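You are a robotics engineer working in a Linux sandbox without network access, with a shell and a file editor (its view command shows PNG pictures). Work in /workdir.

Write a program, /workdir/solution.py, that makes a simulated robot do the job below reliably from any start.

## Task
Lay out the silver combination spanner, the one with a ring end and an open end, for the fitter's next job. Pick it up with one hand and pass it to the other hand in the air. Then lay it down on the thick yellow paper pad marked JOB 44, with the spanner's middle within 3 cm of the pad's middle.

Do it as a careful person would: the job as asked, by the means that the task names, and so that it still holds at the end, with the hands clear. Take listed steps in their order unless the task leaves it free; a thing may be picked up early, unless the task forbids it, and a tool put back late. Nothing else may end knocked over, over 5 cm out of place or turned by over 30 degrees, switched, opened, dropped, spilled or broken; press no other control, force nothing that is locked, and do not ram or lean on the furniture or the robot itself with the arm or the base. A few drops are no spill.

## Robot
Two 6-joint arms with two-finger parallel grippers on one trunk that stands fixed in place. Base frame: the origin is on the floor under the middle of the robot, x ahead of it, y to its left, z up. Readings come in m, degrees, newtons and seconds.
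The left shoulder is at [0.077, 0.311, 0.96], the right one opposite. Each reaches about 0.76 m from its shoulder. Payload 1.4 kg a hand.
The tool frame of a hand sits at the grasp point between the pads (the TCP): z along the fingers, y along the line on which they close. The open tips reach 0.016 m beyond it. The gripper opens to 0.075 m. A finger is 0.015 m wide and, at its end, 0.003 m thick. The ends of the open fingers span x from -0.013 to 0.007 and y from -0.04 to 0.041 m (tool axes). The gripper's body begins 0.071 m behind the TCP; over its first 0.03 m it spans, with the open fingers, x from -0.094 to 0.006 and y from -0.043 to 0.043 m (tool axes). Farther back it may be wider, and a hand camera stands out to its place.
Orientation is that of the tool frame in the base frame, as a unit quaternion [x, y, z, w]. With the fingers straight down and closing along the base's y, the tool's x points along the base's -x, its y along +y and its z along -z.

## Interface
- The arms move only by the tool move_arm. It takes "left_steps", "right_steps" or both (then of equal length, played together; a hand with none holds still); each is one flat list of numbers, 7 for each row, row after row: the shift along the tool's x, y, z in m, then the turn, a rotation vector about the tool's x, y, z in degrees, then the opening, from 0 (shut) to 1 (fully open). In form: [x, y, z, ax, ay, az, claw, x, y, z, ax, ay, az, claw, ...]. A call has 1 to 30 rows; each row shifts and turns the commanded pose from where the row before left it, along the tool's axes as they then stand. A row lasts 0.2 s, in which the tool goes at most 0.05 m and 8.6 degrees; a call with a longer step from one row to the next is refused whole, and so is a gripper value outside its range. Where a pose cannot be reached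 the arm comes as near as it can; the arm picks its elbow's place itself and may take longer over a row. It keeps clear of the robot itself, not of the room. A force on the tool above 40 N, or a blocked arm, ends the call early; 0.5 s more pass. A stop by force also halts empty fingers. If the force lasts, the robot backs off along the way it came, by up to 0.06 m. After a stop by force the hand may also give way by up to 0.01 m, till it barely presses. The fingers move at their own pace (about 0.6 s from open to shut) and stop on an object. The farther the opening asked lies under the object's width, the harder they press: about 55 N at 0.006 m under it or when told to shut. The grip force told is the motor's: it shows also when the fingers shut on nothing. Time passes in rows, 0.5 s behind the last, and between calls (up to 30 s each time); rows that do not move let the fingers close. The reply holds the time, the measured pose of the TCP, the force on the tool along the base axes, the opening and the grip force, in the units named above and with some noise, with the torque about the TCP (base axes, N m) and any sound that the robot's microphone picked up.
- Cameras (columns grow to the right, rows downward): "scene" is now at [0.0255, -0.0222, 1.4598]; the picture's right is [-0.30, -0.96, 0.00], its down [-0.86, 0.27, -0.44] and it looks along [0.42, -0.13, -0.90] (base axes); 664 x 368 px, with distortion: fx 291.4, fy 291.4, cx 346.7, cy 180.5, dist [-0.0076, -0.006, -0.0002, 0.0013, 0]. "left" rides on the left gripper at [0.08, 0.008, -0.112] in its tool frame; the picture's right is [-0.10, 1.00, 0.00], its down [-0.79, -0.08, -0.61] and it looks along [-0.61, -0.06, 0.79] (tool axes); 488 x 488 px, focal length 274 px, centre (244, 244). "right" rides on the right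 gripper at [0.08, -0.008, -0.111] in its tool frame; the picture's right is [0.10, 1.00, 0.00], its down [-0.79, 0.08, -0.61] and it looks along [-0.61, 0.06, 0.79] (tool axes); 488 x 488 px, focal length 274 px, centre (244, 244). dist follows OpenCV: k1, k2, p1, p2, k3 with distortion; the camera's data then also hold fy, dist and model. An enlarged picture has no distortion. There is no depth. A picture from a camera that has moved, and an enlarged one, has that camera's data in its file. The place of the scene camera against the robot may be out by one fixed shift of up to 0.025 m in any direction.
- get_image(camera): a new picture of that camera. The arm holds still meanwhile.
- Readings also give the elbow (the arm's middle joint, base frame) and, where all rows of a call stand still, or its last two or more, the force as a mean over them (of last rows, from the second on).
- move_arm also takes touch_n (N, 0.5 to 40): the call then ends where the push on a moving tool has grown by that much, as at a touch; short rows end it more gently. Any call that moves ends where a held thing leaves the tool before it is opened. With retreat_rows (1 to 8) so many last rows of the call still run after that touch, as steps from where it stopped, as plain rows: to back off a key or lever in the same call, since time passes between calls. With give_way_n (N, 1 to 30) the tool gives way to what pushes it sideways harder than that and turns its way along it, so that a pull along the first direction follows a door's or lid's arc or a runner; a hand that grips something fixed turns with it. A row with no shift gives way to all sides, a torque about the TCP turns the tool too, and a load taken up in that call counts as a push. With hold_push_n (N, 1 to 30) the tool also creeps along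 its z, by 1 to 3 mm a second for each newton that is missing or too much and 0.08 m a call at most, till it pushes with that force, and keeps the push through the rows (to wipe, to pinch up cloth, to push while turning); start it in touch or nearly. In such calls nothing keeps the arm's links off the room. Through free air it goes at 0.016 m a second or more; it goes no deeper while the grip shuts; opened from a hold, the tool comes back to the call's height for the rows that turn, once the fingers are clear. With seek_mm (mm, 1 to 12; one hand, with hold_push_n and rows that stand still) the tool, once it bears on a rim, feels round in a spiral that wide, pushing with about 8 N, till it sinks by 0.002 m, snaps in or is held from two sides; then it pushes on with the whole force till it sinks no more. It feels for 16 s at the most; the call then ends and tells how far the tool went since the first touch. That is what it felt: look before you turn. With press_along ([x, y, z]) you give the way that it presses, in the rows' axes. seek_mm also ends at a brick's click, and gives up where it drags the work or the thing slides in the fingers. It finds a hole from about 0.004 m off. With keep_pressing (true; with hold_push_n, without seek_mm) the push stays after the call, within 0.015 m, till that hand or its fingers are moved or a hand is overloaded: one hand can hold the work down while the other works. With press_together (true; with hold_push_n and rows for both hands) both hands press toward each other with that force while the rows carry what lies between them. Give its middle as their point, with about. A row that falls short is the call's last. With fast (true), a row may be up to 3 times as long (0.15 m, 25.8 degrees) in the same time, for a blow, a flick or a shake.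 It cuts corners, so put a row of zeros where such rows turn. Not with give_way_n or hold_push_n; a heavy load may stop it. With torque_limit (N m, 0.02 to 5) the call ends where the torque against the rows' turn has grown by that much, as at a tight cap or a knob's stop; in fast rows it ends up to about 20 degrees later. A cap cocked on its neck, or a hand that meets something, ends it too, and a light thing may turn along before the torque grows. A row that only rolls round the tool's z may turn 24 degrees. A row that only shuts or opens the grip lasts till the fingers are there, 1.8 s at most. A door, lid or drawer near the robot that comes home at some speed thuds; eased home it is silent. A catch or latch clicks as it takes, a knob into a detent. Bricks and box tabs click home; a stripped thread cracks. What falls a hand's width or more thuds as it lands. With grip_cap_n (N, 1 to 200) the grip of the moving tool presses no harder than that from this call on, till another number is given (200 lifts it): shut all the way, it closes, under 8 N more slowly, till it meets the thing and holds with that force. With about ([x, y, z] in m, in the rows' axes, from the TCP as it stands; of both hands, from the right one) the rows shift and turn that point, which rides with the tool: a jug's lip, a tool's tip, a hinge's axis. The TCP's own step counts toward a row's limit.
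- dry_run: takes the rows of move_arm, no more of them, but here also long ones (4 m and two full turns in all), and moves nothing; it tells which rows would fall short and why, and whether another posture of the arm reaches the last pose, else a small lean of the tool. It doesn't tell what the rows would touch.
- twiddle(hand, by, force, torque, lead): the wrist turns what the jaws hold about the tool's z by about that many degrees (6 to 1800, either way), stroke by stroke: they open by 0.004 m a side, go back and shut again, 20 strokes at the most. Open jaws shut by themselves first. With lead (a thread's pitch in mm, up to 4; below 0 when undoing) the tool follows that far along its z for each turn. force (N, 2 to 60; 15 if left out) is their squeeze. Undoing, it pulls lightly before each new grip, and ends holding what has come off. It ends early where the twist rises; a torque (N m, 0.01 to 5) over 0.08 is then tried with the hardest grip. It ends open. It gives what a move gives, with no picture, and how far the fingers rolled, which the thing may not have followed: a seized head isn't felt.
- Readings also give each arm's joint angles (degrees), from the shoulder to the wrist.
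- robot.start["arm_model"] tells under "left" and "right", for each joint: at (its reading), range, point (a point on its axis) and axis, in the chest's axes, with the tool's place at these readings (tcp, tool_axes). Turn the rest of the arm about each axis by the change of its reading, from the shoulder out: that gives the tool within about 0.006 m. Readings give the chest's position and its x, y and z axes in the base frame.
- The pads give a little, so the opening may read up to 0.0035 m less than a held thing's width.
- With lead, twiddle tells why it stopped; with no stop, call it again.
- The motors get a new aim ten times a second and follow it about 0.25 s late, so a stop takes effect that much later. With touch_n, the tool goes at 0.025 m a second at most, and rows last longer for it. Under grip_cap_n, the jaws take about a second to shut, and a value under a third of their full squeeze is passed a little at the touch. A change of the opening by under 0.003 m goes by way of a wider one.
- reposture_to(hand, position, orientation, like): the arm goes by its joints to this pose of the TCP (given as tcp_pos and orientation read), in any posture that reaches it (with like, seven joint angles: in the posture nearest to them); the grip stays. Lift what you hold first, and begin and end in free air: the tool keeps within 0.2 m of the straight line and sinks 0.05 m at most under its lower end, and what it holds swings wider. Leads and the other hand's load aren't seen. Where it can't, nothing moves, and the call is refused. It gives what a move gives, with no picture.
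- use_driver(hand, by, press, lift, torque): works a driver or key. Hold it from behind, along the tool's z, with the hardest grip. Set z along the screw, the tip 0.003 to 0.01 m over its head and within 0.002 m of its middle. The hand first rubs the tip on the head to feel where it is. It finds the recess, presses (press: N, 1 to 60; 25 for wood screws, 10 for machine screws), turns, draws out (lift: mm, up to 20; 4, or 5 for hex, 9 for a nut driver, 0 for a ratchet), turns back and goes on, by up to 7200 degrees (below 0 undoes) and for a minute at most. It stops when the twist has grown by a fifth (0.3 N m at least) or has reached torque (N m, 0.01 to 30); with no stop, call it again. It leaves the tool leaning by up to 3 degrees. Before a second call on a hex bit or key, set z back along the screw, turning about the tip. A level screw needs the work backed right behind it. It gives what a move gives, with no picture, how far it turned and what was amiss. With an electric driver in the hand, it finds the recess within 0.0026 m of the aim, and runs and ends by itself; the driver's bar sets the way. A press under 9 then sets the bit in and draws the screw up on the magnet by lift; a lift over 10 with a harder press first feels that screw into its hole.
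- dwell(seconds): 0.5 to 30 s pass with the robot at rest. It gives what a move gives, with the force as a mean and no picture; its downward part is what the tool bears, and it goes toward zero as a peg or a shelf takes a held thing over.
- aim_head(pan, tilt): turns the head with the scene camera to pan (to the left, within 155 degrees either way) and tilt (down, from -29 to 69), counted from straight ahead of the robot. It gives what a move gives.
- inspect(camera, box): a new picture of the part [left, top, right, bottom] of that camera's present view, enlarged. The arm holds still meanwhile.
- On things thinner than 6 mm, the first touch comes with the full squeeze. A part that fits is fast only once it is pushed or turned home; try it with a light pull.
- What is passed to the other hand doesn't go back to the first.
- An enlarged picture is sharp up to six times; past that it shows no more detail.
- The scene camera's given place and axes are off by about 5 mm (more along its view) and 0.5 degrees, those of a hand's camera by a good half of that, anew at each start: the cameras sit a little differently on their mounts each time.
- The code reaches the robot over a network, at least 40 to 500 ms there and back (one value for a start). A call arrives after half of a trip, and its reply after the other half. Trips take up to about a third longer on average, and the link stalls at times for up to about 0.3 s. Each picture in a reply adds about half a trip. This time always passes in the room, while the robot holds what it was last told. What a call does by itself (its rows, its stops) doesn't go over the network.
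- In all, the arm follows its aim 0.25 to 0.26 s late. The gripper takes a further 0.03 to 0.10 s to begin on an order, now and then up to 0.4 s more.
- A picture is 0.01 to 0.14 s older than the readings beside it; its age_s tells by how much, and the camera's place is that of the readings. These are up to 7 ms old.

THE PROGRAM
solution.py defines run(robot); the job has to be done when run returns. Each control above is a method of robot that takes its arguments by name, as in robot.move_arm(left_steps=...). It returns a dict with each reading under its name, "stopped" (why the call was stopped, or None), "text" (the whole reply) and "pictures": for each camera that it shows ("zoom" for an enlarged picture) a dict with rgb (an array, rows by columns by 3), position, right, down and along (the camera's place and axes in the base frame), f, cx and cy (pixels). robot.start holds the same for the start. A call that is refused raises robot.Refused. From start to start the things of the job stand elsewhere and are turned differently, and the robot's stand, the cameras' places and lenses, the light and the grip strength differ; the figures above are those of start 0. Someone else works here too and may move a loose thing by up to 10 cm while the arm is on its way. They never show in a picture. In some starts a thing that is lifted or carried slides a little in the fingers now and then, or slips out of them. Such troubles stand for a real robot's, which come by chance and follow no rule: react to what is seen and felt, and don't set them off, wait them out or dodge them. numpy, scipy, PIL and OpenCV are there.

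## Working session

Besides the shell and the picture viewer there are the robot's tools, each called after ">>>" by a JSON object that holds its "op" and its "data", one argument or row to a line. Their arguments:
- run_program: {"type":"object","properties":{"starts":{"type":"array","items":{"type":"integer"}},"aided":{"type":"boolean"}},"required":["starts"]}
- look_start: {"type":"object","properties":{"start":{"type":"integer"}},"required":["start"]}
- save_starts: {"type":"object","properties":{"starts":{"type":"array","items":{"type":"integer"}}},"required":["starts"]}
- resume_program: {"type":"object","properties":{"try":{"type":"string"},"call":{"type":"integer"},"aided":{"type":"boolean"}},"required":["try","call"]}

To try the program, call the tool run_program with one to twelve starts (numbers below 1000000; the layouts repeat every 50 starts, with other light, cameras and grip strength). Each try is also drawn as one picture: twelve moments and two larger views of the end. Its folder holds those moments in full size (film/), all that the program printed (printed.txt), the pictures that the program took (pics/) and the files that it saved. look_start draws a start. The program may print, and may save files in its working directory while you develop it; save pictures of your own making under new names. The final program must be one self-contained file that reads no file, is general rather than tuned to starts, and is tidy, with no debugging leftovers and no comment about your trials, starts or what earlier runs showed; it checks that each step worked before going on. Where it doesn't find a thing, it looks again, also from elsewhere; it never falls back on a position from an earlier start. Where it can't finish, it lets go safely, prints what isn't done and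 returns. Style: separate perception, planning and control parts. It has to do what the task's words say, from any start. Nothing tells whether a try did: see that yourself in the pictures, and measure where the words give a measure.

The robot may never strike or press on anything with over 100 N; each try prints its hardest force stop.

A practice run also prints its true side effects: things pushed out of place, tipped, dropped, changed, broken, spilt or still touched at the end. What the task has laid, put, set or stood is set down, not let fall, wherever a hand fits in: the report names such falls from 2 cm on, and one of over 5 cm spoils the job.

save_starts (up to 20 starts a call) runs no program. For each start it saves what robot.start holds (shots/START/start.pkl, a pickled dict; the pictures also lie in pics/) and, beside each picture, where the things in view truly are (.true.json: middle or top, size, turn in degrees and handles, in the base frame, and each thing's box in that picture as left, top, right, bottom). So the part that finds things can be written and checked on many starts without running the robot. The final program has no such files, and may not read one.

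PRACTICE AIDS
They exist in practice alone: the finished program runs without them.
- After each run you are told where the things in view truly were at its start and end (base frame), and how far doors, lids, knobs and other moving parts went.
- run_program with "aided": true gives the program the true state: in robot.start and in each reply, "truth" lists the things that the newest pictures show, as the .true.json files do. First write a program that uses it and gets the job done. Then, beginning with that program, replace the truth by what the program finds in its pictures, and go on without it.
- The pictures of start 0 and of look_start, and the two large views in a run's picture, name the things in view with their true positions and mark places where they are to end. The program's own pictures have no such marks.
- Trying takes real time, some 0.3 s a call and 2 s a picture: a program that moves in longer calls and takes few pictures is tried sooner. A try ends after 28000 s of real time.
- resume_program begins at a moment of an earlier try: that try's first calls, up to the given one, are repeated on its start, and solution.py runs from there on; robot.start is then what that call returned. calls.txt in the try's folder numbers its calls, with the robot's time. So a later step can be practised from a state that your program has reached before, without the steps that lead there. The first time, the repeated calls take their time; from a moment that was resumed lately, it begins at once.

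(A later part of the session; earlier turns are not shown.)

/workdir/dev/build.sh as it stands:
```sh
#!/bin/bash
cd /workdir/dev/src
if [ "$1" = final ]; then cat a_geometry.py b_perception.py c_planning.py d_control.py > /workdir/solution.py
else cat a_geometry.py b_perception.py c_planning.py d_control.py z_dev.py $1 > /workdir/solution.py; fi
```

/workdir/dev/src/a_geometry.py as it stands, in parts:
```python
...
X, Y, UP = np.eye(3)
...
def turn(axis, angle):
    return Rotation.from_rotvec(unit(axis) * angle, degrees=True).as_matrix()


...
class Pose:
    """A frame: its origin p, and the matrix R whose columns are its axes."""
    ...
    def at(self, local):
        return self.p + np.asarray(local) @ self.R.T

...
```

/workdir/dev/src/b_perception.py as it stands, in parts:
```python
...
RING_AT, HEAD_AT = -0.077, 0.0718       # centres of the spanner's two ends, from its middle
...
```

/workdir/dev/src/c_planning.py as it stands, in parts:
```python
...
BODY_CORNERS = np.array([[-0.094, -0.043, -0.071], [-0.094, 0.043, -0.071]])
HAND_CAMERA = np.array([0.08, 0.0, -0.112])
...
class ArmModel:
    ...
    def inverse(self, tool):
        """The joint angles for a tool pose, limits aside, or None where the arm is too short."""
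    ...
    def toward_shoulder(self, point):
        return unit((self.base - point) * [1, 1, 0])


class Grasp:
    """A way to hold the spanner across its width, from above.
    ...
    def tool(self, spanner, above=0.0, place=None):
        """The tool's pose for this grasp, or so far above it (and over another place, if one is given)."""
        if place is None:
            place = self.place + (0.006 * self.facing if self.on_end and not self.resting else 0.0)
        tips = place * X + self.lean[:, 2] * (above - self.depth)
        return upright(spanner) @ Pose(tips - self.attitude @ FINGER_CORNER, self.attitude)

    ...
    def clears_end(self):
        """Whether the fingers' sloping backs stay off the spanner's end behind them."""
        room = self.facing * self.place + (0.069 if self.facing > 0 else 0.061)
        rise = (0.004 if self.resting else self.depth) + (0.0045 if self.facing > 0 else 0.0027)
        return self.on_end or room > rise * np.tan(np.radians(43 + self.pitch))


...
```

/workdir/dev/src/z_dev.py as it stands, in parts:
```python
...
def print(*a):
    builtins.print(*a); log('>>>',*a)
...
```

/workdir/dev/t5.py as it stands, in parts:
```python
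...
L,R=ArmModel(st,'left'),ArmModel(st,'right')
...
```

```bash
cd /workdir; cat dev/src/d_control.py dev/src/z_dev.py
```

```text
# ======================================================================================================
# Control
# ======================================================================================================

FULL_OPENING = 0.075
WORK_AREA = (np.array([0.58, -0.04, BENCH_TOP + 0.02]), (0.25, 0.40))       # its middle, and half its extent
GOOD_ENOUGH = 0.024                                                         # spanner's middle from the pad's


class Setback(Exception):
    """A step did not work out; the job goes on from how things now stand."""


def required(plan, what):
    if plan is None:
        raise Setback(what)
    return plan


class Link:
    """The robot, with its newest readings and the poses that its arms were last told to take."""

    def __init__(self, robot):
        self.robot, self.readings = robot, robot.start
        self.commands = {}
        self.take_up_poses()

    def pose(self, side):
        return Pose(self.readings[side + "_tcp_pos"],
                    Rotation.from_quat(self.readings[side + "_orientation"]).as_matrix())

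    def take_up_poses(self):
        self.commands = {side: self.pose(side) for side in PARKED}

    def call(self, name, **arguments):
        try:
            reply = getattr(self.robot, name)(**arguments)
        except self.robot.Refused as refusal:
            raise Setback(f"{name} was refused: {refusal}") from refusal
        if "left_tcp_pos" in reply:
            self.readings = reply
        return reply

    def play(self, side, poses, openings):
        """Take one hand through the poses with these finger openings."""
        for first in range(0, len(poses), 30):
            way = [self.commands[side], *poses[first:first + 30]]
            rows = [np.r_[a.step_to(b), min(opening / FULL_OPENING, 1)]
                    for a, b, opening in zip(way, way[1:], openings[first:])]
            reply = self.call("move_arm", **{side + "_steps": np.ravel(rows).tolist()})
            self.commands[side] = way[-1]
            if reply["stopped"] or "out of reach" in reply["text"]:
                self.take_up_poses()
                raise Setback(f"the {side} arm's move ended early: {reply['stopped'] or 'out of reach'}")


class Arm:
    """One arm. While it holds the spanner, `held` is the spanner's pose in its tool frame."""

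    def __init__(self, link, side):
        self.link, self.side = link, side
        self.model = ArmModel(link.readings, side)
        self.opening = FULL_OPENING
        self.grasp = self.held = None

    @property
    def pose(self):
        return self.link.pose(self.side)

    @property
    def command(self):
        return self.link.commands[self.side]

    @property
    def width(self):
        return self.link.readings[self.side + "_grip_width"]

    def holds(self):
        return self.held is not None and self.width > 0.003

    def follow(self, poses, opening):
        self.opening = self.opening if opening is None else opening
        self.link.play(self.side, [*poses, poses[-1]], [self.opening] * (len(poses) + 1))

    def line_to(self, pose, stride=0.015, opening=None):
        self.follow(straight_path(self.command, pose, stride), opening)

    def swing_to(self, pose, stride=0.03, opening=None):
        angles = self.model.inverse(self.command)
        if angles is None:
            angles = np.array(self.link.readings[self.side + "_joint angles"])[ArmModel.JOINTS]
        self.follow(joint_path(self.model, self.command, angles, pose, stride), opening)

    def lead_to(self, pose, stride=0.008):
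        """Go on to a pose nearby, commanding as far beyond it as the soft joints now trail behind."""
        lead = self.pose.step_to(self.command)
        lead *= np.repeat([min(limit / (np.linalg.norm(part) + 1e-9), 1)
                           for limit, part in ((0.016, lead[:3]), (2.5, lead[3:]))], 3)
        led = pose.stepped(lead)
        self.line_to(led if np.isfinite(self.model.strain(led)) else pose, stride)

    def come_down_to(self, pose, settle):
        """Come down on a pose from above; with `settle`, correct until the readings show the tool there."""
        way = self.command.p - pose.p
        self.line_to(pose.shifted(unit(way) * min(0.016, np.linalg.norm(way))), 0.01)
        self.lead_to(pose)
        for _ in range(3 if settle else 0):
            if np.linalg.norm(self.pose.p - pose.p) > 0.002:
                self.lead_to(pose)

    def rise(self, height, opening=None):
        self.line_to(required(plan_rise(self.model, self.command, height), f"the {self.side} arm can't rise"),
                     0.012, opening)

    def shut_on(self, grasp):
        """Close the fingers, slowly until they have met the spanner."""
        openings = [*np.arange(self.opening - 0.005, max(grasp.width - 0.006, 0.004), -0.005), 0.0, 0.0]
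        self.opening = 0.0
        self.link.play(self.side, [self.command] * len(openings), openings)

    def take_hold(self, grasp, spanner):
        self.grasp, self.held = grasp, self.pose.inverse() @ upright(spanner)

    def open_by(self, gap):
        self.grasp = self.held = None
        self.follow([self.command], self.width + gap)

    def park(self):
        """Let go, rise from the bench and move out of the scene camera's way."""
        if np.linalg.norm(self.command.p - PARKED[self.side].p) < 0.03:
            return
        if self.opening == 0:
            self.open_by(0.015)
        if self.command.p[2] < CARRY_HEIGHT + 0.02:
            self.rise(CARRY_HEIGHT + 0.035 - self.command.p[2])
        self.swing_to(PARKED[self.side], opening=FULL_OPENING)

    def look(self):
        screens = gripper_screens(self.pose, self.width)
        if self.holds():
            screens.append(spanner_screen(self.pose @ self.held))
        return View(self.link.call("get_image", camera=self.side)["pictures"][self.side], screens)


class Head:
    """The scene camera. Its place is known only roughly, so it guides the hands and compares places."""

    def __init__(self, link):
        self.link, self.pan, self.camera = link, None, None

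    def look(self, centre, radius, pan=0):
        """An enlarged view that reaches `radius` to each side of a point."""
        if pan != self.pan:
            self.link.call("aim_head", pan=pan, tilt=52)
            self.pan, self.camera = pan, View(self.link.call("get_image", camera="scene")["pictures"]["scene"])
        size = np.array(self.camera.clear.shape[::-1])
        half = size / size[0] * self.camera.focal[0] * radius / ((centre - self.camera.eye) @ self.camera.axes[2])
        middle = np.clip(self.camera.project(centre), half, size - half)
        box = np.r_[middle - half, middle + half].astype(int).tolist()
        return View(self.link.call("inspect", camera="scene", box=box)["pictures"]["zoom"])

    def survey(self):
        """Search the work area, from more than one way if need be; give the spanner's pose, the pad's and the cork."""
        centre, reach = WORK_AREA
        spanner = pad = cork = None
        for pan in (0, 20, -20):
            view = self.look(centre, 0.46, pan)
            cork = find_cork(view, centre, reach) if cork is None else cork
            pad = pad or self.pad_in(view)
            spanner = spanner or self.spanner_in(view)
            if spanner and pad:
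                break
        return spanner, pad, cork

    def pad_in(self, view):
        sighting = find_pad(view, *WORK_AREA)
        return sighting.pose if sighting and sighting.whole else None

    def spanner_in(self, view):
        top = TopView(view, *WORK_AREA, cell=0.0018)
        for candidate in spanner_candidates(top, np.arange(0, 360, 3), top.centre[2] + np.array([-0.03, 0, 0.03]), 3):
            candidate = Pose(view.slide(candidate.p, top.centre[2]), candidate.R)
            sighting = find_spanner(self.look(candidate.p, 0.2, self.pan), candidate, shift=0.015, swing=8, rise=0.04)
            if sighting and sighting.whole:
                return sighting.pose
        return None


class Job:
    """Pick with the left hand, pass to the right, lay down, check. Each round starts from what the hands hold."""

    ROUNDS = 30

    def __init__(self, robot):
        link = Link(robot)
        self.left, self.right, self.head = Arm(link, "left"), Arm(link, "right"), Head(link)
        self.pad = self.cork = self.pass_depth = None
        self.failed_grasps = []
        self.passed = self.laid = False

    def work(self):
        for _ in range(self.ROUNDS):
            try:
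                if self.right.holds():
                    self.release_giver()
                    self.lay_on_pad()
                elif self.left.holds():
                    self.pass_over()
                elif self.check_or_pick():
                    return True
            except Setback as setback:
                print(f"Setback: {setback}.")
        return False

    def check_or_pick(self):
        """With both hands clear, see how things lie. True if the job is done; else pick the spanner up."""
        self.right.park()
        self.left.park()
        spanner, pad, self.cork = self.head.survey()
        required(spanner, "the spanner is not to be seen")
        self.pad = required(pad, "the pad is not to be seen")
        if self.laid:
            off = np.linalg.norm((self.head.camera.slide(spanner.p, pad.p[2] + 0.003) - pad.p)[:2])
            print(f"The spanner's middle lies {off * 100:.1f} cm from the pad's.")
            if off < GOOD_ENOUGH:
                return True
        self.pass_depth = self.pass_depth or min(spanner.p[0], 0.55)
        height = np.clip(spanner.p[2] - pad.p[2] + PAD_TOP, BENCH_TOP + 0.004, BLOCK_TOP + 0.002)
        self.pick(self.right if self.passed else self.left, steadied(Pose([*spanner.p[:2], height], spanner.R), 90))
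        return False

    def pick(self, arm, spanner):
        def choose(facings=(1, -1)):
            return required(plan_pick(arm.model, spanner, self.cork, arm is self.left, self.failed_grasps, facings),
                            f"the {arm.side} hand can't reach the spanner")

        grasp = choose()
        for _ in range(4):
            arm.swing_to(required(plan_look(arm.model, spanner, grasp, LOOK_ABOVE), "no place to look from"),
                         opening=FULL_OPENING)
            view = arm.look()
            sighting = required(find_spanner(view, spanner, shift=0.05, swing=16, rise=0.025),
                                "the spanner is no longer where it was")
            spanner, facing = steadied(sighting.pose, 7), grasp.facing
            self.cork = find_cork(view, spanner.p, (0.16, 0.16))
            grasp = choose()
            if sighting.whole and grasp.facing == facing:
                break
        else:
            raise Setback("the hand's camera doesn't show the whole spanner")
        arm.swing_to(grasp.tool(spanner, READY_ABOVE), 0.015, grasp.opening)
        spanner = required(track_spanner(arm.look(), spanner), "the spanner is not under the hand")
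        self.laid = False
        arm.come_down_to(grasp.tool(spanner), settle=not grasp.resting)
        arm.shut_on(grasp)
        if abs(arm.width - grasp.width + 0.001) > 0.0045:
            self.failed_grasps.append(grasp)
            raise Setback(f"the {arm.side} fingers shut to {arm.width * 1000:.0f} mm, not on the spanner")
        arm.take_hold(grasp, spanner)
        arm.rise(max(CARRY_HEIGHT - spanner.p[2], 0.03) + (0.008 if grasp.resting else 0.0))
        if not arm.holds():
            raise Setback("the spanner slipped out as it was lifted")

    def offer(self):
        giver = self.left
        things = np.vstack([self.cork, self.pad.at([[x, y, 0] for x in np.linspace(-1, 1, 7) * PAD_HALF[0]
                                                    for y in np.linspace(-1, 1, 5) * PAD_HALF[1]])])
        giver.swing_to(required(plan_offer(giver.model, self.right.model, giver.held, giver.grasp.facing,
                                           self.pass_depth, things), "no place to pass the spanner"), 0.015)

    def pass_over(self):
        giver, taker = self.left, self.right
        taker.park()
        self.offer()
        for attempt in range(5):
            spanner = giver.pose @ giver.held
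            grasp = plan_take(spanner, giver.pose, -giver.grasp.facing)
            lookout = required(plan_look(taker.model, spanner, grasp, TAKE_LOOK_ABOVE), "no place to look from")
            if attempt == 0:
                taker.swing_to(lookout.shifted(0.07 * taker.model.toward_shoulder(lookout.p) + 0.015 * UP))
            taker.line_to(lookout, opening=FULL_OPENING)
            sighting = required(find_spanner(taker.look(), spanner, shift=0.025, swing=16, rise=0.03),
                                "the right hand's camera doesn't show the spanner")
            seen = steadied(sighting.pose, 5)
            giver.take_hold(giver.grasp, seen)
            if not sighting.whole:
                continue
            if abs(tilt_of(seen)) > 9 and attempt < 2:
                taker.rise(0.03)
                self.offer()
                continue
            if self.take(plan_take(seen, giver.pose, grasp.facing), seen):
                return
        raise Setback("the right hand got no hold on the spanner")

    def take(self, grasp, spanner):
        """Grip the offered spanner. The width that the fingers meet tells if they went too deep or not deep enough."""
        taker = self.right
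        taker.line_to(grasp.tool(spanner, 0.035), opening=grasp.opening + 0.006)
        for _ in range(3):
            taker.come_down_to(grasp.tool(spanner), settle=True)
            taker.shut_on(grasp)
            excess = taker.width - grasp.width
            if -0.0035 < excess < 0.005:
                taker.take_hold(grasp, spanner)
                return True
            taker.follow([taker.command], grasp.opening + 0.006)
            taker.line_to(grasp.tool(spanner, 0.025))
            spanner = spanner.shifted(UP * (0.004 if excess > 0 else -0.005))
        return False

    def release_giver(self):
        giver = self.left
        if giver.opening == 0 and not self.passed:
            away = -unit(giver.pose.R[:, 0] * [1, 1, 0])
            giver.open_by(0.02)
            self.passed, self.failed_grasps = self.right.holds(), []
            giver.line_to(giver.command.shifted(0.025 * UP + 0.04 * away + 0.01 * giver.model.toward_shoulder(giver.pose.p)))
        giver.park()
        if not self.right.holds():
            raise Setback("the spanner slipped out of the right hand")

    def lay_on_pad(self):
        arm = self.right
        pad = Pose([*self.pad.p[:2], PAD_TOP], self.pad.R)
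        for _ in range(5):
            tool = self.laying_pose(pad.p)
            arm.swing_to(required(plan_rise(arm.model, tool, HOVER_ABOVE), "can't hover over the pad"), 0.015)
            view, aimed_at = arm.look(), pad.p
            sighting = find_pad(view, pad.p, (0.2, 0.2)) or self.search_pad(pad.p)
            self.pad = pad = Pose([*sighting.pose.p[:2], np.clip(sighting.pose.p[2], PAD_TOP - 0.01, PAD_TOP + 0.01)],
                                  sighting.pose.R)
            if not sighting.whole or np.linalg.norm(pad.p - aimed_at) > 0.035:
                continue
            tool = self.laying_pose(pad.p)
            arm.swing_to(tool.shifted(0.02 * UP), 0.012)
            arm.come_down_to(tool, settle=False)
            sighting = find_pad(arm.look(), pad.p, (0.2, 0.2))
            if sighting and not (sighting.whole and np.linalg.norm((sighting.pose.p - pad.p)[:2]) > 0.012):
                self.let_go(arm)
                return
            arm.rise(HOVER_ABOVE)
        raise Setback("the spanner could not be brought over the pad")

    def laying_pose(self, surface):
        arm = self.right
        yaw = bearing((arm.pose @ arm.held).R[:, 0])
        return required(plan_lay(arm.model, arm.held, surface - 0.001 * UP, self.cork, yaw), "the pad is out of reach")

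    def search_pad(self, around):
        """The pad has gone from under the hand: look with the head, and with the hand from places round about."""
        arm = self.right
        for offset in (-0.1 * Y, 0.12 * Y, 0.2 * Y):
            sighting = find_pad(self.head.look(WORK_AREA[0], 0.46), *WORK_AREA)
            if sighting is None:
                tool = self.laying_pose(np.array([self.pass_depth, around[1], PAD_TOP]) + offset)
                arm.swing_to(required(plan_rise(arm.model, tool, HOVER_ABOVE + 0.03), "no place to look from"), 0.015)
                sighting = find_pad(arm.look(), around, (0.25, 0.25))
            if sighting:
                sighting.whole = False
                return sighting
        raise Setback("the pad is not to be seen")

    def let_go(self, arm):
        if not arm.holds():
            raise Setback("the spanner slipped out before it was down")
        arm.open_by(0.008)
        self.laid = True
        arm.rise(0.012, opening=arm.width + 0.016)
        arm.park()

    def wind_up(self):
        """Set down what a hand still holds, clear both hands and tell what is left undone."""
        for arm in (self.right, self.left):
            try:
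                if arm.holds() and not (arm is self.right and self.left.holds()):
                    below = (arm.pose @ arm.held).p[2] - BENCH_TOP
                    arm.come_down_to(arm.command.shifted(-below * UP), settle=False)
                arm.park()
            except Setback as setback:
                print(f"Setback: {setback}.")
        print("Not done: the spanner " + ("is not known to lie on the middle of the pad." if self.passed else
                                          "has not been passed to the other hand, nor laid on the pad."))


def run(robot):
    job = Job(robot)
    if job.work():
        print("Done: the spanner was passed from the left hand to the right and lies on the pad.")
    else:
        job.wind_up()


# ---- development recorder
import pickle, builtins, traceback, time as _time
_out=open('out.txt','w')
def log(*a): builtins.print(*a,file=_out,flush=True)
def print(*a):
    builtins.print(*a); log('>>>',*a)
class Recorder:
    def __init__(s,robot):
        s._r=robot; s.start=robot.start; s.Refused=robot.Refused; s.calls=[('start',{},robot.start)]
    def __getattr__(s,name):
        def f(**k):
            r=getattr(s._r,name)(**k); s.calls.append((name,k,r)); return r
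        return f
_run=run
def run(robot):
    rec=Recorder(robot)
    try: _run(rec)
    except Exception: builtins.print(traceback.format_exc()[-1200:])
    finally: pickle.dump(rec.calls,open('calls.pkl','wb'))
```

```bash
cd /workdir; cat dev/t5.py; python3 - <<'E'
import json,glob
for n in range(30):
    t=json.load(open(f'shots/{n}/pics/000_scene.true.json')) if glob.glob(f'shots/{n}/pics/000_scene.true.json') else None
    if n==0: print(json.dumps(t)[:1500])
E
ls shots/0 shots/0/pics
```

```text
import pickle,time
exec(''.join(open('/workdir/dev/src/'+f).read() for f in ('a_geometry.py','b_perception.py','c_planning.py','d_control.py')))
np.set_printoptions(precision=3,suppress=True,linewidth=200)
st=pickle.load(open('/workdir/shots/0/start.pkl','rb'))
L,R=ArmModel(st,'left'),ArmModel(st,'right')
def G(g): return g and 'place %.3f f%d p%d r%.1f rest%d'%(g.place,g.facing,g.pitch,g.roll,g.resting)
def block(x,y): return np.array([[x+a,y+b,0.79] for a in np.arange(-.03,.031,.004) for b in np.arange(-.054,.055,.004)])
if __name__=='__main__':
  for x in (.53,.58,.63):
    for y in (.05,.1,.15):
        t0=time.time(); sp=Pose([x,y,.792],turn(UP,-90)); cork=block(x,y)
        g=plan_pick(L,sp,cork,True,[]); t=g.tool(sp); lk=plan_look(L,sp,g,LOOK_ABOVE)
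        held=t.inverse()@sp; of=plan_offer(L,R,held,g.facing,min(x,.55),cork); s2=of@held; tk=plan_take(s2,of,-g.facing)
        print(x,y,G(g),L.inverse(t).round(),'look',L.inverse(lk).round(),'corner',t.at(BODY_CORNERS)[:,2].min().round(3),'rise',plan_rise(L,t,.043).p-t.p,'%.1fs'%(time.time()-t0))
        print('      offer',s2.p,round(bearing(s2.R[:,0])),s2.R[2,1].round(2),L.inverse(of).round(),'take',G(tk),R.inverse(tk.tool(s2)).round(),np.linalg.norm(tk.tool(s2).at(HAND_CAMERA)-of.at(HAND_CAMERA)).round(3))
  held=tk.tool(s2).inverse()@s2
  for p in ([.42,-.29],[.42,0],[.55,-.15],[.7,-.29],[.7,0],[.76,0],[.78,-.2],[.65,.08],[.4,-.38]):
    t0=time.time(); t=plan_lay(R,held,np.array([*p,.768]),np.zeros((0,3)),-90)
    if t is None: print(p,None); continue
    s=t@held; print(p,s.p,round(bearing(s.R[:,0])),np.degrees(np.arcsin(s.R[2,1])).round(),R.inverse(t).round(),plan_rise(R,t,.05).p-t.p,t.at(BODY_CORNERS)[:,2].min().round(3),'%.1fs'%(time.time()-t0))
{"time_s": 0.0, "things": [{"name": "spanner", "centre": [0.63, 0.1, 0.792], "size": [0.174, 0.03, 0.009], "yaw": -90.0, "tilt": 2, "foot_top_z": [0.787, 0.797], "handles": [[0.629, 0.099, 0.792]], "box": [216, 99, 277, 120]}, {"name": "job card pad", "centre": [0.518, -0.143, 0.764], "size": [0.127, 0.076, 0.008], "yaw": 175.0, "tilt": 0, "foot_top_z": [0.76, 0.768], "box": [322, 105, 356, 146]}, {"name": "sponge", "centre": [0.55, 0.72, 0.776], "corners": [[0.589, 0.682, 0.763], [0.57, 0.77, 0.763], [0.512, 0.758, 0.763], [0.53, 0.67, 0.789]], "top_z": 0.792, "box": [5, 192, 21, 215]}, {"name": "nut driver", "centre": [0.6, 0.283, 0.775], "size": [0.229, 0.034, 0.03], "yaw": -90.0, "tilt": 0, "foot_top_z": [0.76, 0.79], "handles": [[0.6, 0.351, 0.775]], "box": [141, 127, 228, 154]}]}
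shots/0:
pics
start.pkl

shots/0/pics:
000_left.json
000_left.png
000_left.true.json
000_right.json
000_right.png
000_right.true.json
000_scene.json
000_scene.png
000_scene.true.json
```

```bash
cd /workdir; dev/build.sh; python3 -c "import solution"; echo ok
```

```text
ok
```

```bash
cd /workdir; python3 - <<'E'
import json,glob,pickle
import numpy as np
for n in range(30):
    d={}
    for c in ('scene','left','right'):
        t=json.load(open(f'shots/{n}/pics/000_{c}.true.json'))
        for th in t['things']: d[th['name']]=th
    s=d.get('spanner');p=d.get('job card pad')
    st=pickle.load(open(f'shots/{n}/start.pkl','rb'))
    print(n,s and s['centre'][:2],p and (p['centre'][:2],p['yaw']),'chest',np.round(st['chest position'],3), [k for k in d if k not in('spanner','job card pad')])
E
python3 dev/t5.py | tail -9
```

```text
0 [0.63, 0.1] ([0.518, -0.143], 175.0) chest [ 0.   -0.    0.96] ['sponge', 'nut driver']
1 [0.58, 0.1] ([0.64, -0.232], -108.0) chest [ 0.   -0.    0.96] ['sponge', 'nut driver', 'sanding block', 'wire brush']
2 [0.53, 0.1] ([0.416, -0.132], -100.0) chest [ 0.   -0.    0.96] ['nut driver', 'sponge', 'sanding block']
3 [0.63, 0.1] ([0.654, -0.258], 13.0) chest [-0.    0.    0.96] ['sponge', 'nut driver', 'sanding block']
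4 [0.58, 0.1] ([0.671, -0.022], 90.0) chest [-0.   -0.    0.96] ['sanding block', 'nut driver']
5 [0.58, 0.15] ([0.577, -0.122], 129.0) chest [-0.   -0.    0.96] ['sponge']
6 [0.63, 0.1] ([0.592, -0.086], 152.0) chest [-0.    0.    0.96] ['nut driver', 'sanding block']
7 [0.58, 0.05] ([0.456, -0.048], -86.0) chest [-0.   -0.    0.96] ['nut driver', 'sanding block']
8 [0.53, 0.1] ([0.519, -0.095], 87.0) chest [-0.    0.    0.96] ['sanding block', 'nut driver', 'angle bracket', 'channel bracket']
9 [0.58, 0.15] ([0.49, -0.107], -107.0) chest [ 0.   -0.    0.96] ['sanding block', 'nut driver']
10 [0.63, 0.1] ([0.683, -0.104], -4.0) chest [-0.    0.    0.96] ['nut driver', 'sponge', 'sanding block']
11 [0.58, 0.1] ([0.478, -0.17], 14.0) chest [ 0.   -0.    0.96] ['sanding block', 'nut driver']
12 [0.58, 0.05] ([0.638, -0.163], 100.0) chest [0.   0.   0.96] ['sanding block', 'nut driver']
13 [0.58, 0.15] ([0.603, -0.114], -93.0) chest [-0.   -0.    0.96] ['sanding block']
14 [0.58, 0.1] ([0.621, -0.053], -132.0) chest [0.   0.   0.96] ['sanding block']
15 [0.58, 0.15] ([0.497, -0.037], 178.0) chest [0.   0.   0.96] ['nut driver', 'sponge', 'sanding block']
16 [0.58, 0.15] ([0.537, -0.04], -12.0) chest [-0.   -0.    0.96] ['sanding block', 'nut driver']
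17 [0.63, 0.1] ([0.613, -0.153], -100.0) chest [ 0.   -0.    0.96] ['sanding block', 'nut driver']
18 [0.58, 0.05] ([0.669, -0.084], 161.0) chest [ 0.   -0.    0.96] ['sanding block', 'nut driver']
19 [0.63, 0.1] ([0.696, -0.196], -90.0) chest [-0.    0.    0.96] ['nut driver', 'sponge']
20 [0.58, 0.05] ([0.558, -0.268], 44.0) chest [0.   0.   0.96] ['nut driver', 'sponge', 'sanding block']
21 [0.58, 0.1] ([0.502, -0.021], 15.0) chest [0.   0.   0.96] ['sanding block', 'nut driver']
22 [0.53, 0.15] ([0.569, -0.002], 33.0) chest [ 0.   -0.    0.96] ['sanding block', 'nut driver', 'angle bracket', 'channel bracket']
23 [0.58, 0.1] ([0.514, -0.248], -70.0) chest [ 0.   -0.    0.96] ['sponge', 'nut driver', 'sanding block', 'wire brush']
24 [0.63, 0.1] ([0.527, -0.21], -144.0) chest [ 0.   -0.    0.96] ['nut driver', 'sponge']
25 [0.63, 0.1] ([0.676, -0.187], -172.0) chest [0.   0.   0.96] ['sponge', 'nut driver', 'sanding block']
26 [0.58, 0.15] ([0.648, -0.086], 41.0) chest [0.   0.   0.96] ['sanding block', 'sponge']
27 [0.63, 0.15] ([0.63, -0.102], 90.0) chest [0.   0.   0.96] ['sanding block']
28 [0.63, 0.15] ([0.656, -0.051], -23.0) chest [ 0.   -0.    0.96] ['sponge', 'nut driver']
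29 [0.58, 0.05] ([0.548, -0.292], 33.0) chest [-0.   -0.    0.96] ['nut driver', 'sponge', 'sanding block', 'wire brush', 'degreaser bottle', 'splayed bracket']
[0.42, -0.29] [ 0.42  -0.29   0.768] -90 -0.0 [-17.  44. 103.  41.  65.  71.] [0.   0.   0.05] 0.797 1.3s
[0.42, 0] [0.42  0.    0.768] -80 -0.0 [ 25.  48.  95.  30.  65. 107.] [0.   0.   0.05] 0.797 1.2s
[0.55, -0.15] [ 0.55  -0.15   0.768] -90 -0.0 [ 3. 64. 63. 52. 64. 94.] [0.   0.   0.05] 0.797 1.1s
[0.7, -0.29] [ 0.7   -0.29   0.768] -120 16.0 [ -8.  76.  42.  38.  72. 112.] [0.   0.   0.05] 0.784 1.0s
[0.7, 0] [ 0.694 -0.003  0.768] -100 32.0 [ 19.  81.  36.  23.  81. 115.] [0.   0.   0.05] 0.77 0.9s
[0.76, 0] None
[0.78, -0.2] None
[0.65, 0.08] [0.644 0.076 0.768] -90 32.0 [ 26.  80.  38.  23.  80. 113.] [0.   0.   0.05] 0.77 0.5s
[0.4, -0.38] [ 0.4   -0.38   0.768] -90 -0.0 [-31.  48.  94.  51.  68.  57.] [0.   0.   0.05] 0.797 0.9s
```

```bash
cd /workdir; cat > dev/t6.py <<'E'
from t5 import *
print(R.range.T)
sp=Pose([.55,-.05,.835],turn(UP,-90))
for place,pitch in((0.01,26),(0.02,26),(0.01,18),(0.01,10)):
  tk=Grasp(place,-1,pitch,0,0.009); held=tk.tool(sp).inverse()@sp
  print('place',place,'pitch',pitch)
  for p in ([.671,-.022],[.683,-.104],[.696,-.196],[.70,0],[.74,-.05],[.77,-.15]):
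    out=[]
    for roll in (0,8,16,24,32):
        best=None
        for yaw in range(-180,180,3):
            s=Pose(np.array([*p,.768])+0.007*R.toward_shoulder(np.array([*p,.768])),turn(UP,yaw)@turn(X,roll)); t=s@held.inverse(); a=R.inverse(t)
            if a is None: continue
            m=np.minimum(a-R.range[:,0],R.range[:,1]-a).min()
            if m>3 and (best is None or a[2]>best[0]): best=(a[2],yaw,a[1],t.at(BODY_CORNERS)[:,2].min())
        out.append('r%d:'%roll+('-' if best is None else 'el%.0f y%d l%.0f z%.3f'%best))
    print(' ',p,' | '.join(out))
E
cd dev; python3 t6.py
```

```text
[[-148.  -88.    2.  -88.    2. -118.]
 [ 173.  118.  175.   88.  178.  118.]]
place 0.01 pitch 26
  [0.671, -0.022] r0:- | r8:- | r16:- | r24:el48 y-99 l74 z0.777 | r32:el62 y-99 l69 z0.770
  [0.683, -0.104] r0:- | r8:- | r16:el41 y-105 l76 z0.784 | r24:el59 y-105 l69 z0.777 | r32:el72 y-108 l64 z0.770
  [0.696, -0.196] r0:- | r8:- | r16:el49 y-114 l72 z0.784 | r24:el64 y-114 l66 z0.777 | r32:el75 y-114 l63 z0.770
  [0.7, 0] r0:- | r8:- | r16:- | r24:- | r32:el37 y-99 l81 z0.770
  [0.74, -0.05] r0:- | r8:- | r16:- | r24:- | r32:-
  [0.77, -0.15] r0:- | r8:- | r16:- | r24:- | r32:-
place 0.02 pitch 26
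  [0.671, -0.022] r0:- | r8:- | r16:el25 y-99 l84 z0.784 | r24:el51 y-99 l72 z0.777 | r32:el67 y-102 l67 z0.770
  [0.683, -0.104] r0:- | r8:- | r16:el44 y-105 l74 z0.784 | r24:el61 y-105 l68 z0.777 | r32:el74 y-108 l63 z0.770
  [0.696, -0.196] r0:- | r8:el25 y-114 l83 z0.791 | r16:el52 y-114 l71 z0.784 | r24:el66 y-114 l65 z0.777 | r32:el79 y-117 l61 z0.770
  [0.7, 0] r0:- | r8:- | r16:- | r24:- | r32:el42 y-99 l79 z0.770
  [0.74, -0.05] r0:- | r8:- | r16:- | r24:- | r32:-
  [0.77, -0.15] r0:- | r8:- | r16:- | r24:- | r32:-
place 0.01 pitch 18
  [0.671, -0.022] r0:- | r8:- | r16:- | r24:el38 y-96 l77 z0.792 | r32:el59 y-99 l69 z0.784
  [0.683, -0.104] r0:- | r8:- | r16:el30 y-105 l79 z0.800 | r24:el54 y-105 l69 z0.792 | r32:el68 y-105 l64 z0.784
  [0.696, -0.196] r0:- | r8:- | r16:el37 y-111 l76 z0.800 | r24:el58 y-111 l67 z0.792 | r32:el72 y-114 l62 z0.784
  [0.7, 0] r0:- | r8:- | r16:- | r24:- | r32:el22 y-96 l86 z0.784
  [0.74, -0.05] r0:- | r8:- | r16:- | r24:- | r32:-
  [0.77, -0.15] r0:- | r8:- | r16:- | r24:- | r32:-
place 0.01 pitch 10
  [0.671, -0.022] r0:- | r8:- | r16:- | r24:el22 y-96 l83 z0.806 | r32:el52 y-96 l71 z0.797
  [0.683, -0.104] r0:- | r8:- | r16:- | r24:el45 y-102 l72 z0.806 | r32:el62 y-102 l65 z0.797
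  [0.696, -0.196] r0:- | r8:- | r16:- | r24:el52 y-111 l69 z0.806 | r32:el67 y-111 l63 z0.797
  [0.7, 0] r0:- | r8:- | r16:- | r24:- | r32:-
  [0.74, -0.05] r0:- | r8:- | r16:- | r24:- | r32:-
  [0.77, -0.15] r0:- | r8:- | r16:- | r24:- | r32:-
```

```bash
cd /workdir; python3 - <<'E'
import json,glob,pickle
import numpy as np
for n in range(30):
    d={}
    for c in ('scene','left','right'):
        t=json.load(open(f'shots/{n}/pics/000_{c}.true.json'))
        for th in t['things']: d[th['name']]=th
    s=d.get('spanner');p=d.get('job card pad')
    print(n,s['centre'][0],p['centre'][:2],[(k[:8],np.round(v['centre'][:2],2).tolist(),v.get('top_z') or v['foot_top_z'][1]) for k,v in d.items() if k not in('spanner','job card pad','nut driver')])
E
ls runs/008_start1 runs/009_start1
```

```text
0 0.63 [0.518, -0.143] [('sponge', [0.55, 0.72], 0.792)]
1 0.58 [0.64, -0.232] [('sponge', [0.5, 0.72], 0.792), ('sanding ', [0.58, 0.1], 0.79), ('wire bru', [0.64, 0.8], 0.8)]
2 0.53 [0.416, -0.132] [('sponge', [0.45, 0.72], 0.792), ('sanding ', [0.53, 0.1], 0.79)]
3 0.63 [0.654, -0.258] [('sponge', [0.55, 0.72], 0.792), ('sanding ', [0.63, 0.1], 0.79)]
4 0.58 [0.671, -0.022] [('sanding ', [0.58, 0.1], 0.79)]
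5 0.58 [0.577, -0.122] [('sponge', [0.5, 0.77], 0.792)]
6 0.63 [0.592, -0.086] [('sanding ', [0.63, 0.1], 0.79)]
7 0.58 [0.456, -0.048] [('sanding ', [0.58, 0.05], 0.79)]
8 0.53 [0.519, -0.095] [('sanding ', [0.53, 0.1], 0.79), ('angle br', [0.72, 0.12], 0.815), ('channel ', [0.72, 0.26], 0.79)]
9 0.58 [0.49, -0.107] [('sanding ', [0.58, 0.15], 0.79)]
10 0.63 [0.683, -0.104] [('sponge', [0.55, 0.72], 0.792), ('sanding ', [0.63, 0.1], 0.79)]
11 0.58 [0.478, -0.17] [('sanding ', [0.58, 0.1], 0.79)]
12 0.58 [0.638, -0.163] [('sanding ', [0.58, 0.05], 0.79)]
13 0.58 [0.603, -0.114] [('sanding ', [0.58, 0.15], 0.79)]
14 0.58 [0.621, -0.053] [('sanding ', [0.58, 0.1], 0.79)]
15 0.58 [0.497, -0.037] [('sponge', [0.5, 0.77], 0.792), ('sanding ', [0.58, 0.15], 0.79)]
16 0.58 [0.537, -0.04] [('sanding ', [0.58, 0.15], 0.79)]
17 0.63 [0.613, -0.153] [('sanding ', [0.63, 0.1], 0.79)]
18 0.58 [0.669, -0.084] [('sanding ', [0.58, 0.05], 0.79)]
19 0.63 [0.696, -0.196] [('sponge', [0.55, 0.72], 0.792)]
20 0.58 [0.558, -0.268] [('sponge', [0.5, 0.67], 0.792), ('sanding ', [0.58, 0.05], 0.79)]
21 0.58 [0.502, -0.021] [('sanding ', [0.58, 0.1], 0.79)]
22 0.53 [0.569, -0.002] [('sanding ', [0.53, 0.15], 0.79), ('angle br', [0.72, 0.17], 0.815), ('channel ', [0.72, 0.31], 0.79)]
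23 0.58 [0.514, -0.248] [('sponge', [0.5, 0.72], 0.792), ('sanding ', [0.58, 0.1], 0.79), ('wire bru', [0.64, 0.8], 0.8)]
24 0.63 [0.527, -0.21] [('sponge', [0.55, 0.72], 0.792)]
25 0.63 [0.676, -0.187] [('sponge', [0.55, 0.72], 0.792), ('sanding ', [0.63, 0.1], 0.79)]
26 0.58 [0.648, -0.086] [('sanding ', [0.58, 0.15], 0.79), ('sponge', [0.5, 0.77], 0.792)]
27 0.63 [0.63, -0.102] [('sanding ', [0.63, 0.15], 0.79)]
28 0.63 [0.656, -0.051] [('sponge', [0.55, 0.77], 0.792)]
29 0.58 [0.548, -0.292] [('sponge', [0.5, 0.67], 0.792), ('sanding ', [0.58, 0.05], 0.79), ('wire bru', [0.64, 0.75], 0.8), ('degrease', [0.52, 0.86], 0.985), ('splayed ', [0.77, 0.48], 0.797)]
runs/008_start1:
calls.txt
film
film.png
log.pkl
pics
pics.pkl
printed.txt
solution.py

runs/009_start1:
calls.txt
film
film.png
log.pkl
out.txt
pics
pics.pkl
printed.txt
solution.py
```

View /workdir/shots/29/pics/000_scene.png

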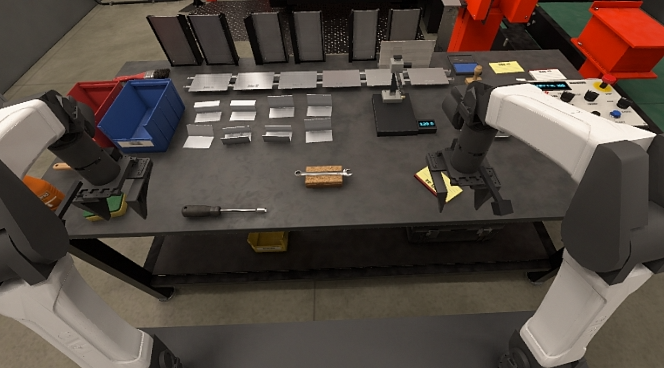

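```bash
cd /workdir/dev; cat > t6.py <<'E'
from t5 import *
sp=Pose([.55,-.05,.835],turn(UP,-90))
giver=Grasp(RING_AT,1,26,0,0.012).tool(sp)
for place,pitch,tilt in((0.01,26,5),(0.025,20,5),(0.03,18,5),(0.04,14,5)):
  tk=Grasp(place,-1,pitch,0,0.009); held=tk.tool(sp).inverse()@sp
  print('place',place,'pitch',pitch,'gap',np.linalg.norm(tk.tool(sp).at(HAND_CAMERA)-giver.at(HAND_CAMERA)).round(3),tk.clears_end())
  for p in ([.671,-.022],[.696,-.196],[.70,0],[.74,-.05],[.74,0.0],[.77,-.15]):
    out=[]
    for roll in (16,24,32,40,48):
        best=None
        for yaw in range(-180,180,3):
            s=Pose(np.array([*p,.768])+0.01*R.toward_shoulder(np.array([*p,.768])),turn(UP,yaw)@turn(X,roll)@turn(Y,-tilt)); t=s@held.inverse(); a=R.inverse(t)
            if a is None: continue
            m=np.minimum(a-R.range[:,0],R.range[:,1]-a).min()
            if m>3 and (best is None or a[2]>best[0]): best=(a[2],yaw,a[1],t.at(BODY_CORNERS)[:,2].min())
        out.append('r%d:'%roll+('-' if best is None else 'el%.0f y%d l%.0f z%.3f'%best))
    print(' ',p,' | '.join(out))
E
python3 t6.py; cd ..; grep -h -i "pad" runs/008_start*/printed.txt | head -40
```

```text
place 0.01 pitch 26 gap 0.044 True
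  [0.671, -0.022] r16:- | r24:el47 y-99 l73 z0.788 | r32:el62 y-99 l67 z0.780 | r40:el74 y-102 l64 z0.771 | r48:el81 y-105 l63 z0.763
  [0.696, -0.196] r16:el43 y-111 l73 z0.795 | r24:el64 y-114 l65 z0.788 | r32:el75 y-114 l61 z0.780 | r40:el85 y-117 l59 z0.771 | r48:el91 y-120 l59 z0.763
  [0.7, 0] r16:- | r24:- | r32:el37 y-99 l79 z0.780 | r40:el54 y-99 l73 z0.771 | r48:el65 y-105 l71 z0.763
  [0.74, -0.05] r16:- | r24:- | r32:- | r40:el41 y-105 l80 z0.771 | r48:el55 y-108 l75 z0.763
  [0.74, 0.0] r16:- | r24:- | r32:- | r40:- | r48:el41 y-105 l82 z0.763
  [0.77, -0.15] r16:- | r24:- | r32:- | r40:el41 y-114 l80 z0.771 | r48:el55 y-117 l76 z0.763
place 0.025 pitch 20 gap 0.043 True
  [0.671, -0.022] r16:- | r24:el47 y-99 l71 z0.800 | r32:el63 y-99 l65 z0.791 | r40:el75 y-102 l62 z0.781 | r48:el83 y-102 l61 z0.772
  [0.696, -0.196] r16:el47 y-114 l71 z0.808 | r24:el64 y-114 l63 z0.800 | r32:el76 y-114 l59 z0.791 | r40:el86 y-117 l57 z0.781 | r48:el93 y-120 l57 z0.772
  [0.7, 0] r16:- | r24:- | r32:el39 y-99 l77 z0.791 | r40:el56 y-99 l71 z0.781 | r48:el67 y-102 l69 z0.772
  [0.74, -0.05] r16:- | r24:- | r32:- | r40:el44 y-105 l77 z0.781 | r48:el58 y-108 l73 z0.772
  [0.74, 0.0] r16:- | r24:- | r32:- | r40:- | r48:el45 y-105 l79 z0.772
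  [0.77, -0.15] r16:- | r24:- | r32:- | r40:el44 y-114 l77 z0.781 | r48:el57 y-117 l73 z0.772
place 0.03 pitch 18 gap 0.043 True
  [0.671, -0.022] r16:- | r24:el47 y-99 l71 z0.803 | r32:el63 y-99 l65 z0.794 | r40:el75 y-99 l62 z0.785 | r48:el83 y-102 l61 z0.775
  [0.696, -0.196] r16:el42 y-111 l72 z0.812 | r24:el64 y-114 l63 z0.803 | r32:el76 y-114 l59 z0.794 | r40:el86 y-117 l56 z0.785 | r48:el93 y-117 l56 z0.775
  [0.7, 0] r16:- | r24:- | r32:el39 y-99 l77 z0.794 | r40:el57 y-99 l70 z0.785 | r48:el68 y-102 l68 z0.775
  [0.74, -0.05] r16:- | r24:- | r32:- | r40:el45 y-105 l76 z0.785 | r48:el58 y-108 l72 z0.775
  [0.74, 0.0] r16:- | r24:- | r32:- | r40:el19 y-102 l89 z0.785 | r48:el45 y-102 l78 z0.775
  [0.77, -0.15] r16:- | r24:- | r32:- | r40:el44 y-114 l77 z0.785 | r48:el58 y-114 l73 z0.775
place 0.04 pitch 14 gap 0.043 True
  [0.671, -0.022] r16:- | r24:el44 y-96 l72 z0.811 | r32:el63 y-99 l64 z0.801 | r40:el75 y-99 l61 z0.791 | r48:el84 y-102 l60 z0.780
  [0.696, -0.196] r16:el41 y-111 l72 z0.820 | r24:el63 y-114 l62 z0.811 | r32:el76 y-114 l58 z0.801 | r40:el86 y-114 l56 z0.791 | r48:el93 y-117 l55 z0.780
  [0.7, 0] r16:- | r24:- | r32:el37 y-96 l77 z0.801 | r40:el57 y-99 l70 z0.791 | r48:el68 y-102 l67 z0.780
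  [0.74, -0.05] r16:- | r24:- | r32:- | r40:el45 y-105 l75 z0.791 | r48:el59 y-105 l71 z0.780
  [0.74, 0.0] r16:- | r24:- | r32:- | r40:- | r48:el47 y-102 l77 z0.780
  [0.77, -0.15] r16:- | r24:- | r32:- | r40:el44 y-111 l76 z0.791 | r48:el58 y-114 l72 z0.780
   pic 17 scene pad [{'centre': [0.58, 0.128, 0.798], 'yaw': -87.0, 'tilt': 63, 'foot_top_z': [0.781, 0.815]}]
    b.look('scene',tag='pad'); pad=T('job card pad')
   pic 17 scene pad [{'centre': [0.557, -0.015, 0.807], 'yaw': -89.0, 'tilt': 14, 'foot_top_z': [0.783, 0.831]}]
   pic 18 right overpad [{'centre': [0.682, -0.102, 0.824], 'yaw': -103.0, 'tilt': 21, 'foot_top_z': [0.798, 0.851]}]
   pic 19 scene overpad [{'centre': [0.682, -0.102, 0.824], 'yaw': -103.0, 'tilt': 21, 'foot_top_z': [0.798, 0.851]}]
   pic 17 scene pad [{'centre': [0.455, -0.017, 0.814], 'yaw': -89.0, 'tilt': 4, 'foot_top_z': [0.806, 0.822]}]
   pic 18 right overpad [{'centre': [0.459, -0.076, 0.811], 'yaw': -89.0, 'tilt': 5, 'foot_top_z': [0.804, 0.818]}]
   pic 19 scene overpad [{'centre': [0.46, -0.076, 0.811], 'yaw': -89.0, 'tilt': 5, 'foot_top_z': [0.804, 0.818]}]
   pic 17 scene pad [{'centre': [0.538, 0.053, 0.764], 'yaw': -92.0, 'tilt': 1, 'foot_top_z': [0.758, 0.769]}]
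   pic 17 scene pad [{'centre': [0.509, -0.023, 0.816], 'yaw': -89.0, 'tilt': 1, 'foot_top_z': [0.811, 0.821]}]
   pic 18 right overpad [{'centre': [0.577, -0.122, 0.822], 'yaw': -90.0, 'tilt': 0, 'foot_top_z': [0.817, 0.827]}]
   pic 19 scene overpad [{'centre': [0.577, -0.122, 0.822], 'yaw': -90.0, 'tilt': 0, 'foot_top_z': [0.817, 0.827]}]
   pic 17 scene pad [{'centre': [0.556, -0.015, 0.814], 'yaw': -90.0, 'tilt': 8, 'foot_top_z': [0.806, 0.821]}]
   pic 18 right overpad [{'centre': [0.591, -0.086, 0.823], 'yaw': -94.0, 'tilt': 8, 'foot_top_z': [0.817, 0.83]}]
   pic 19 scene overpad [{'centre': [0.591, -0.085, 0.823], 'yaw': -94.0, 'tilt': 8, 'foot_top_z': [0.817, 0.83]}]
   pic 17 scene pad [{'centre': [0.508, -0.018, 0.818], 'yaw': -89.0, 'tilt': 3, 'foot_top_z': [0.81, 0.827]}]
   pic 18 right overpad [{'centre': [0.453, -0.046, 0.812], 'yaw': -90.0, 'tilt': 3, 'foot_top_z': [0.804, 0.82]}]
   pic 19 scene overpad [{'centre': [0.453, -0.046, 0.812], 'yaw': -90.0, 'tilt': 3, 'foot_top_z': [0.804, 0.82]}]
   pic 17 scene pad [{'centre': [0.462, -0.018, 0.819], 'yaw': -88.0, 'tilt': 1, 'foot_top_z': [0.813, 0.825]}]
   pic 18 right overpad [{'centre': [0.49, -0.051, 0.817], 'yaw': -89.0, 'tilt': 4, 'foot_top_z': [0.807, 0.828]}]
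   pic 19 scene overpad [{'centre': [0.49, -0.051, 0.817], 'yaw': -89.0, 'tilt': 4, 'foot_top_z': [0.807, 0.828]}]
```

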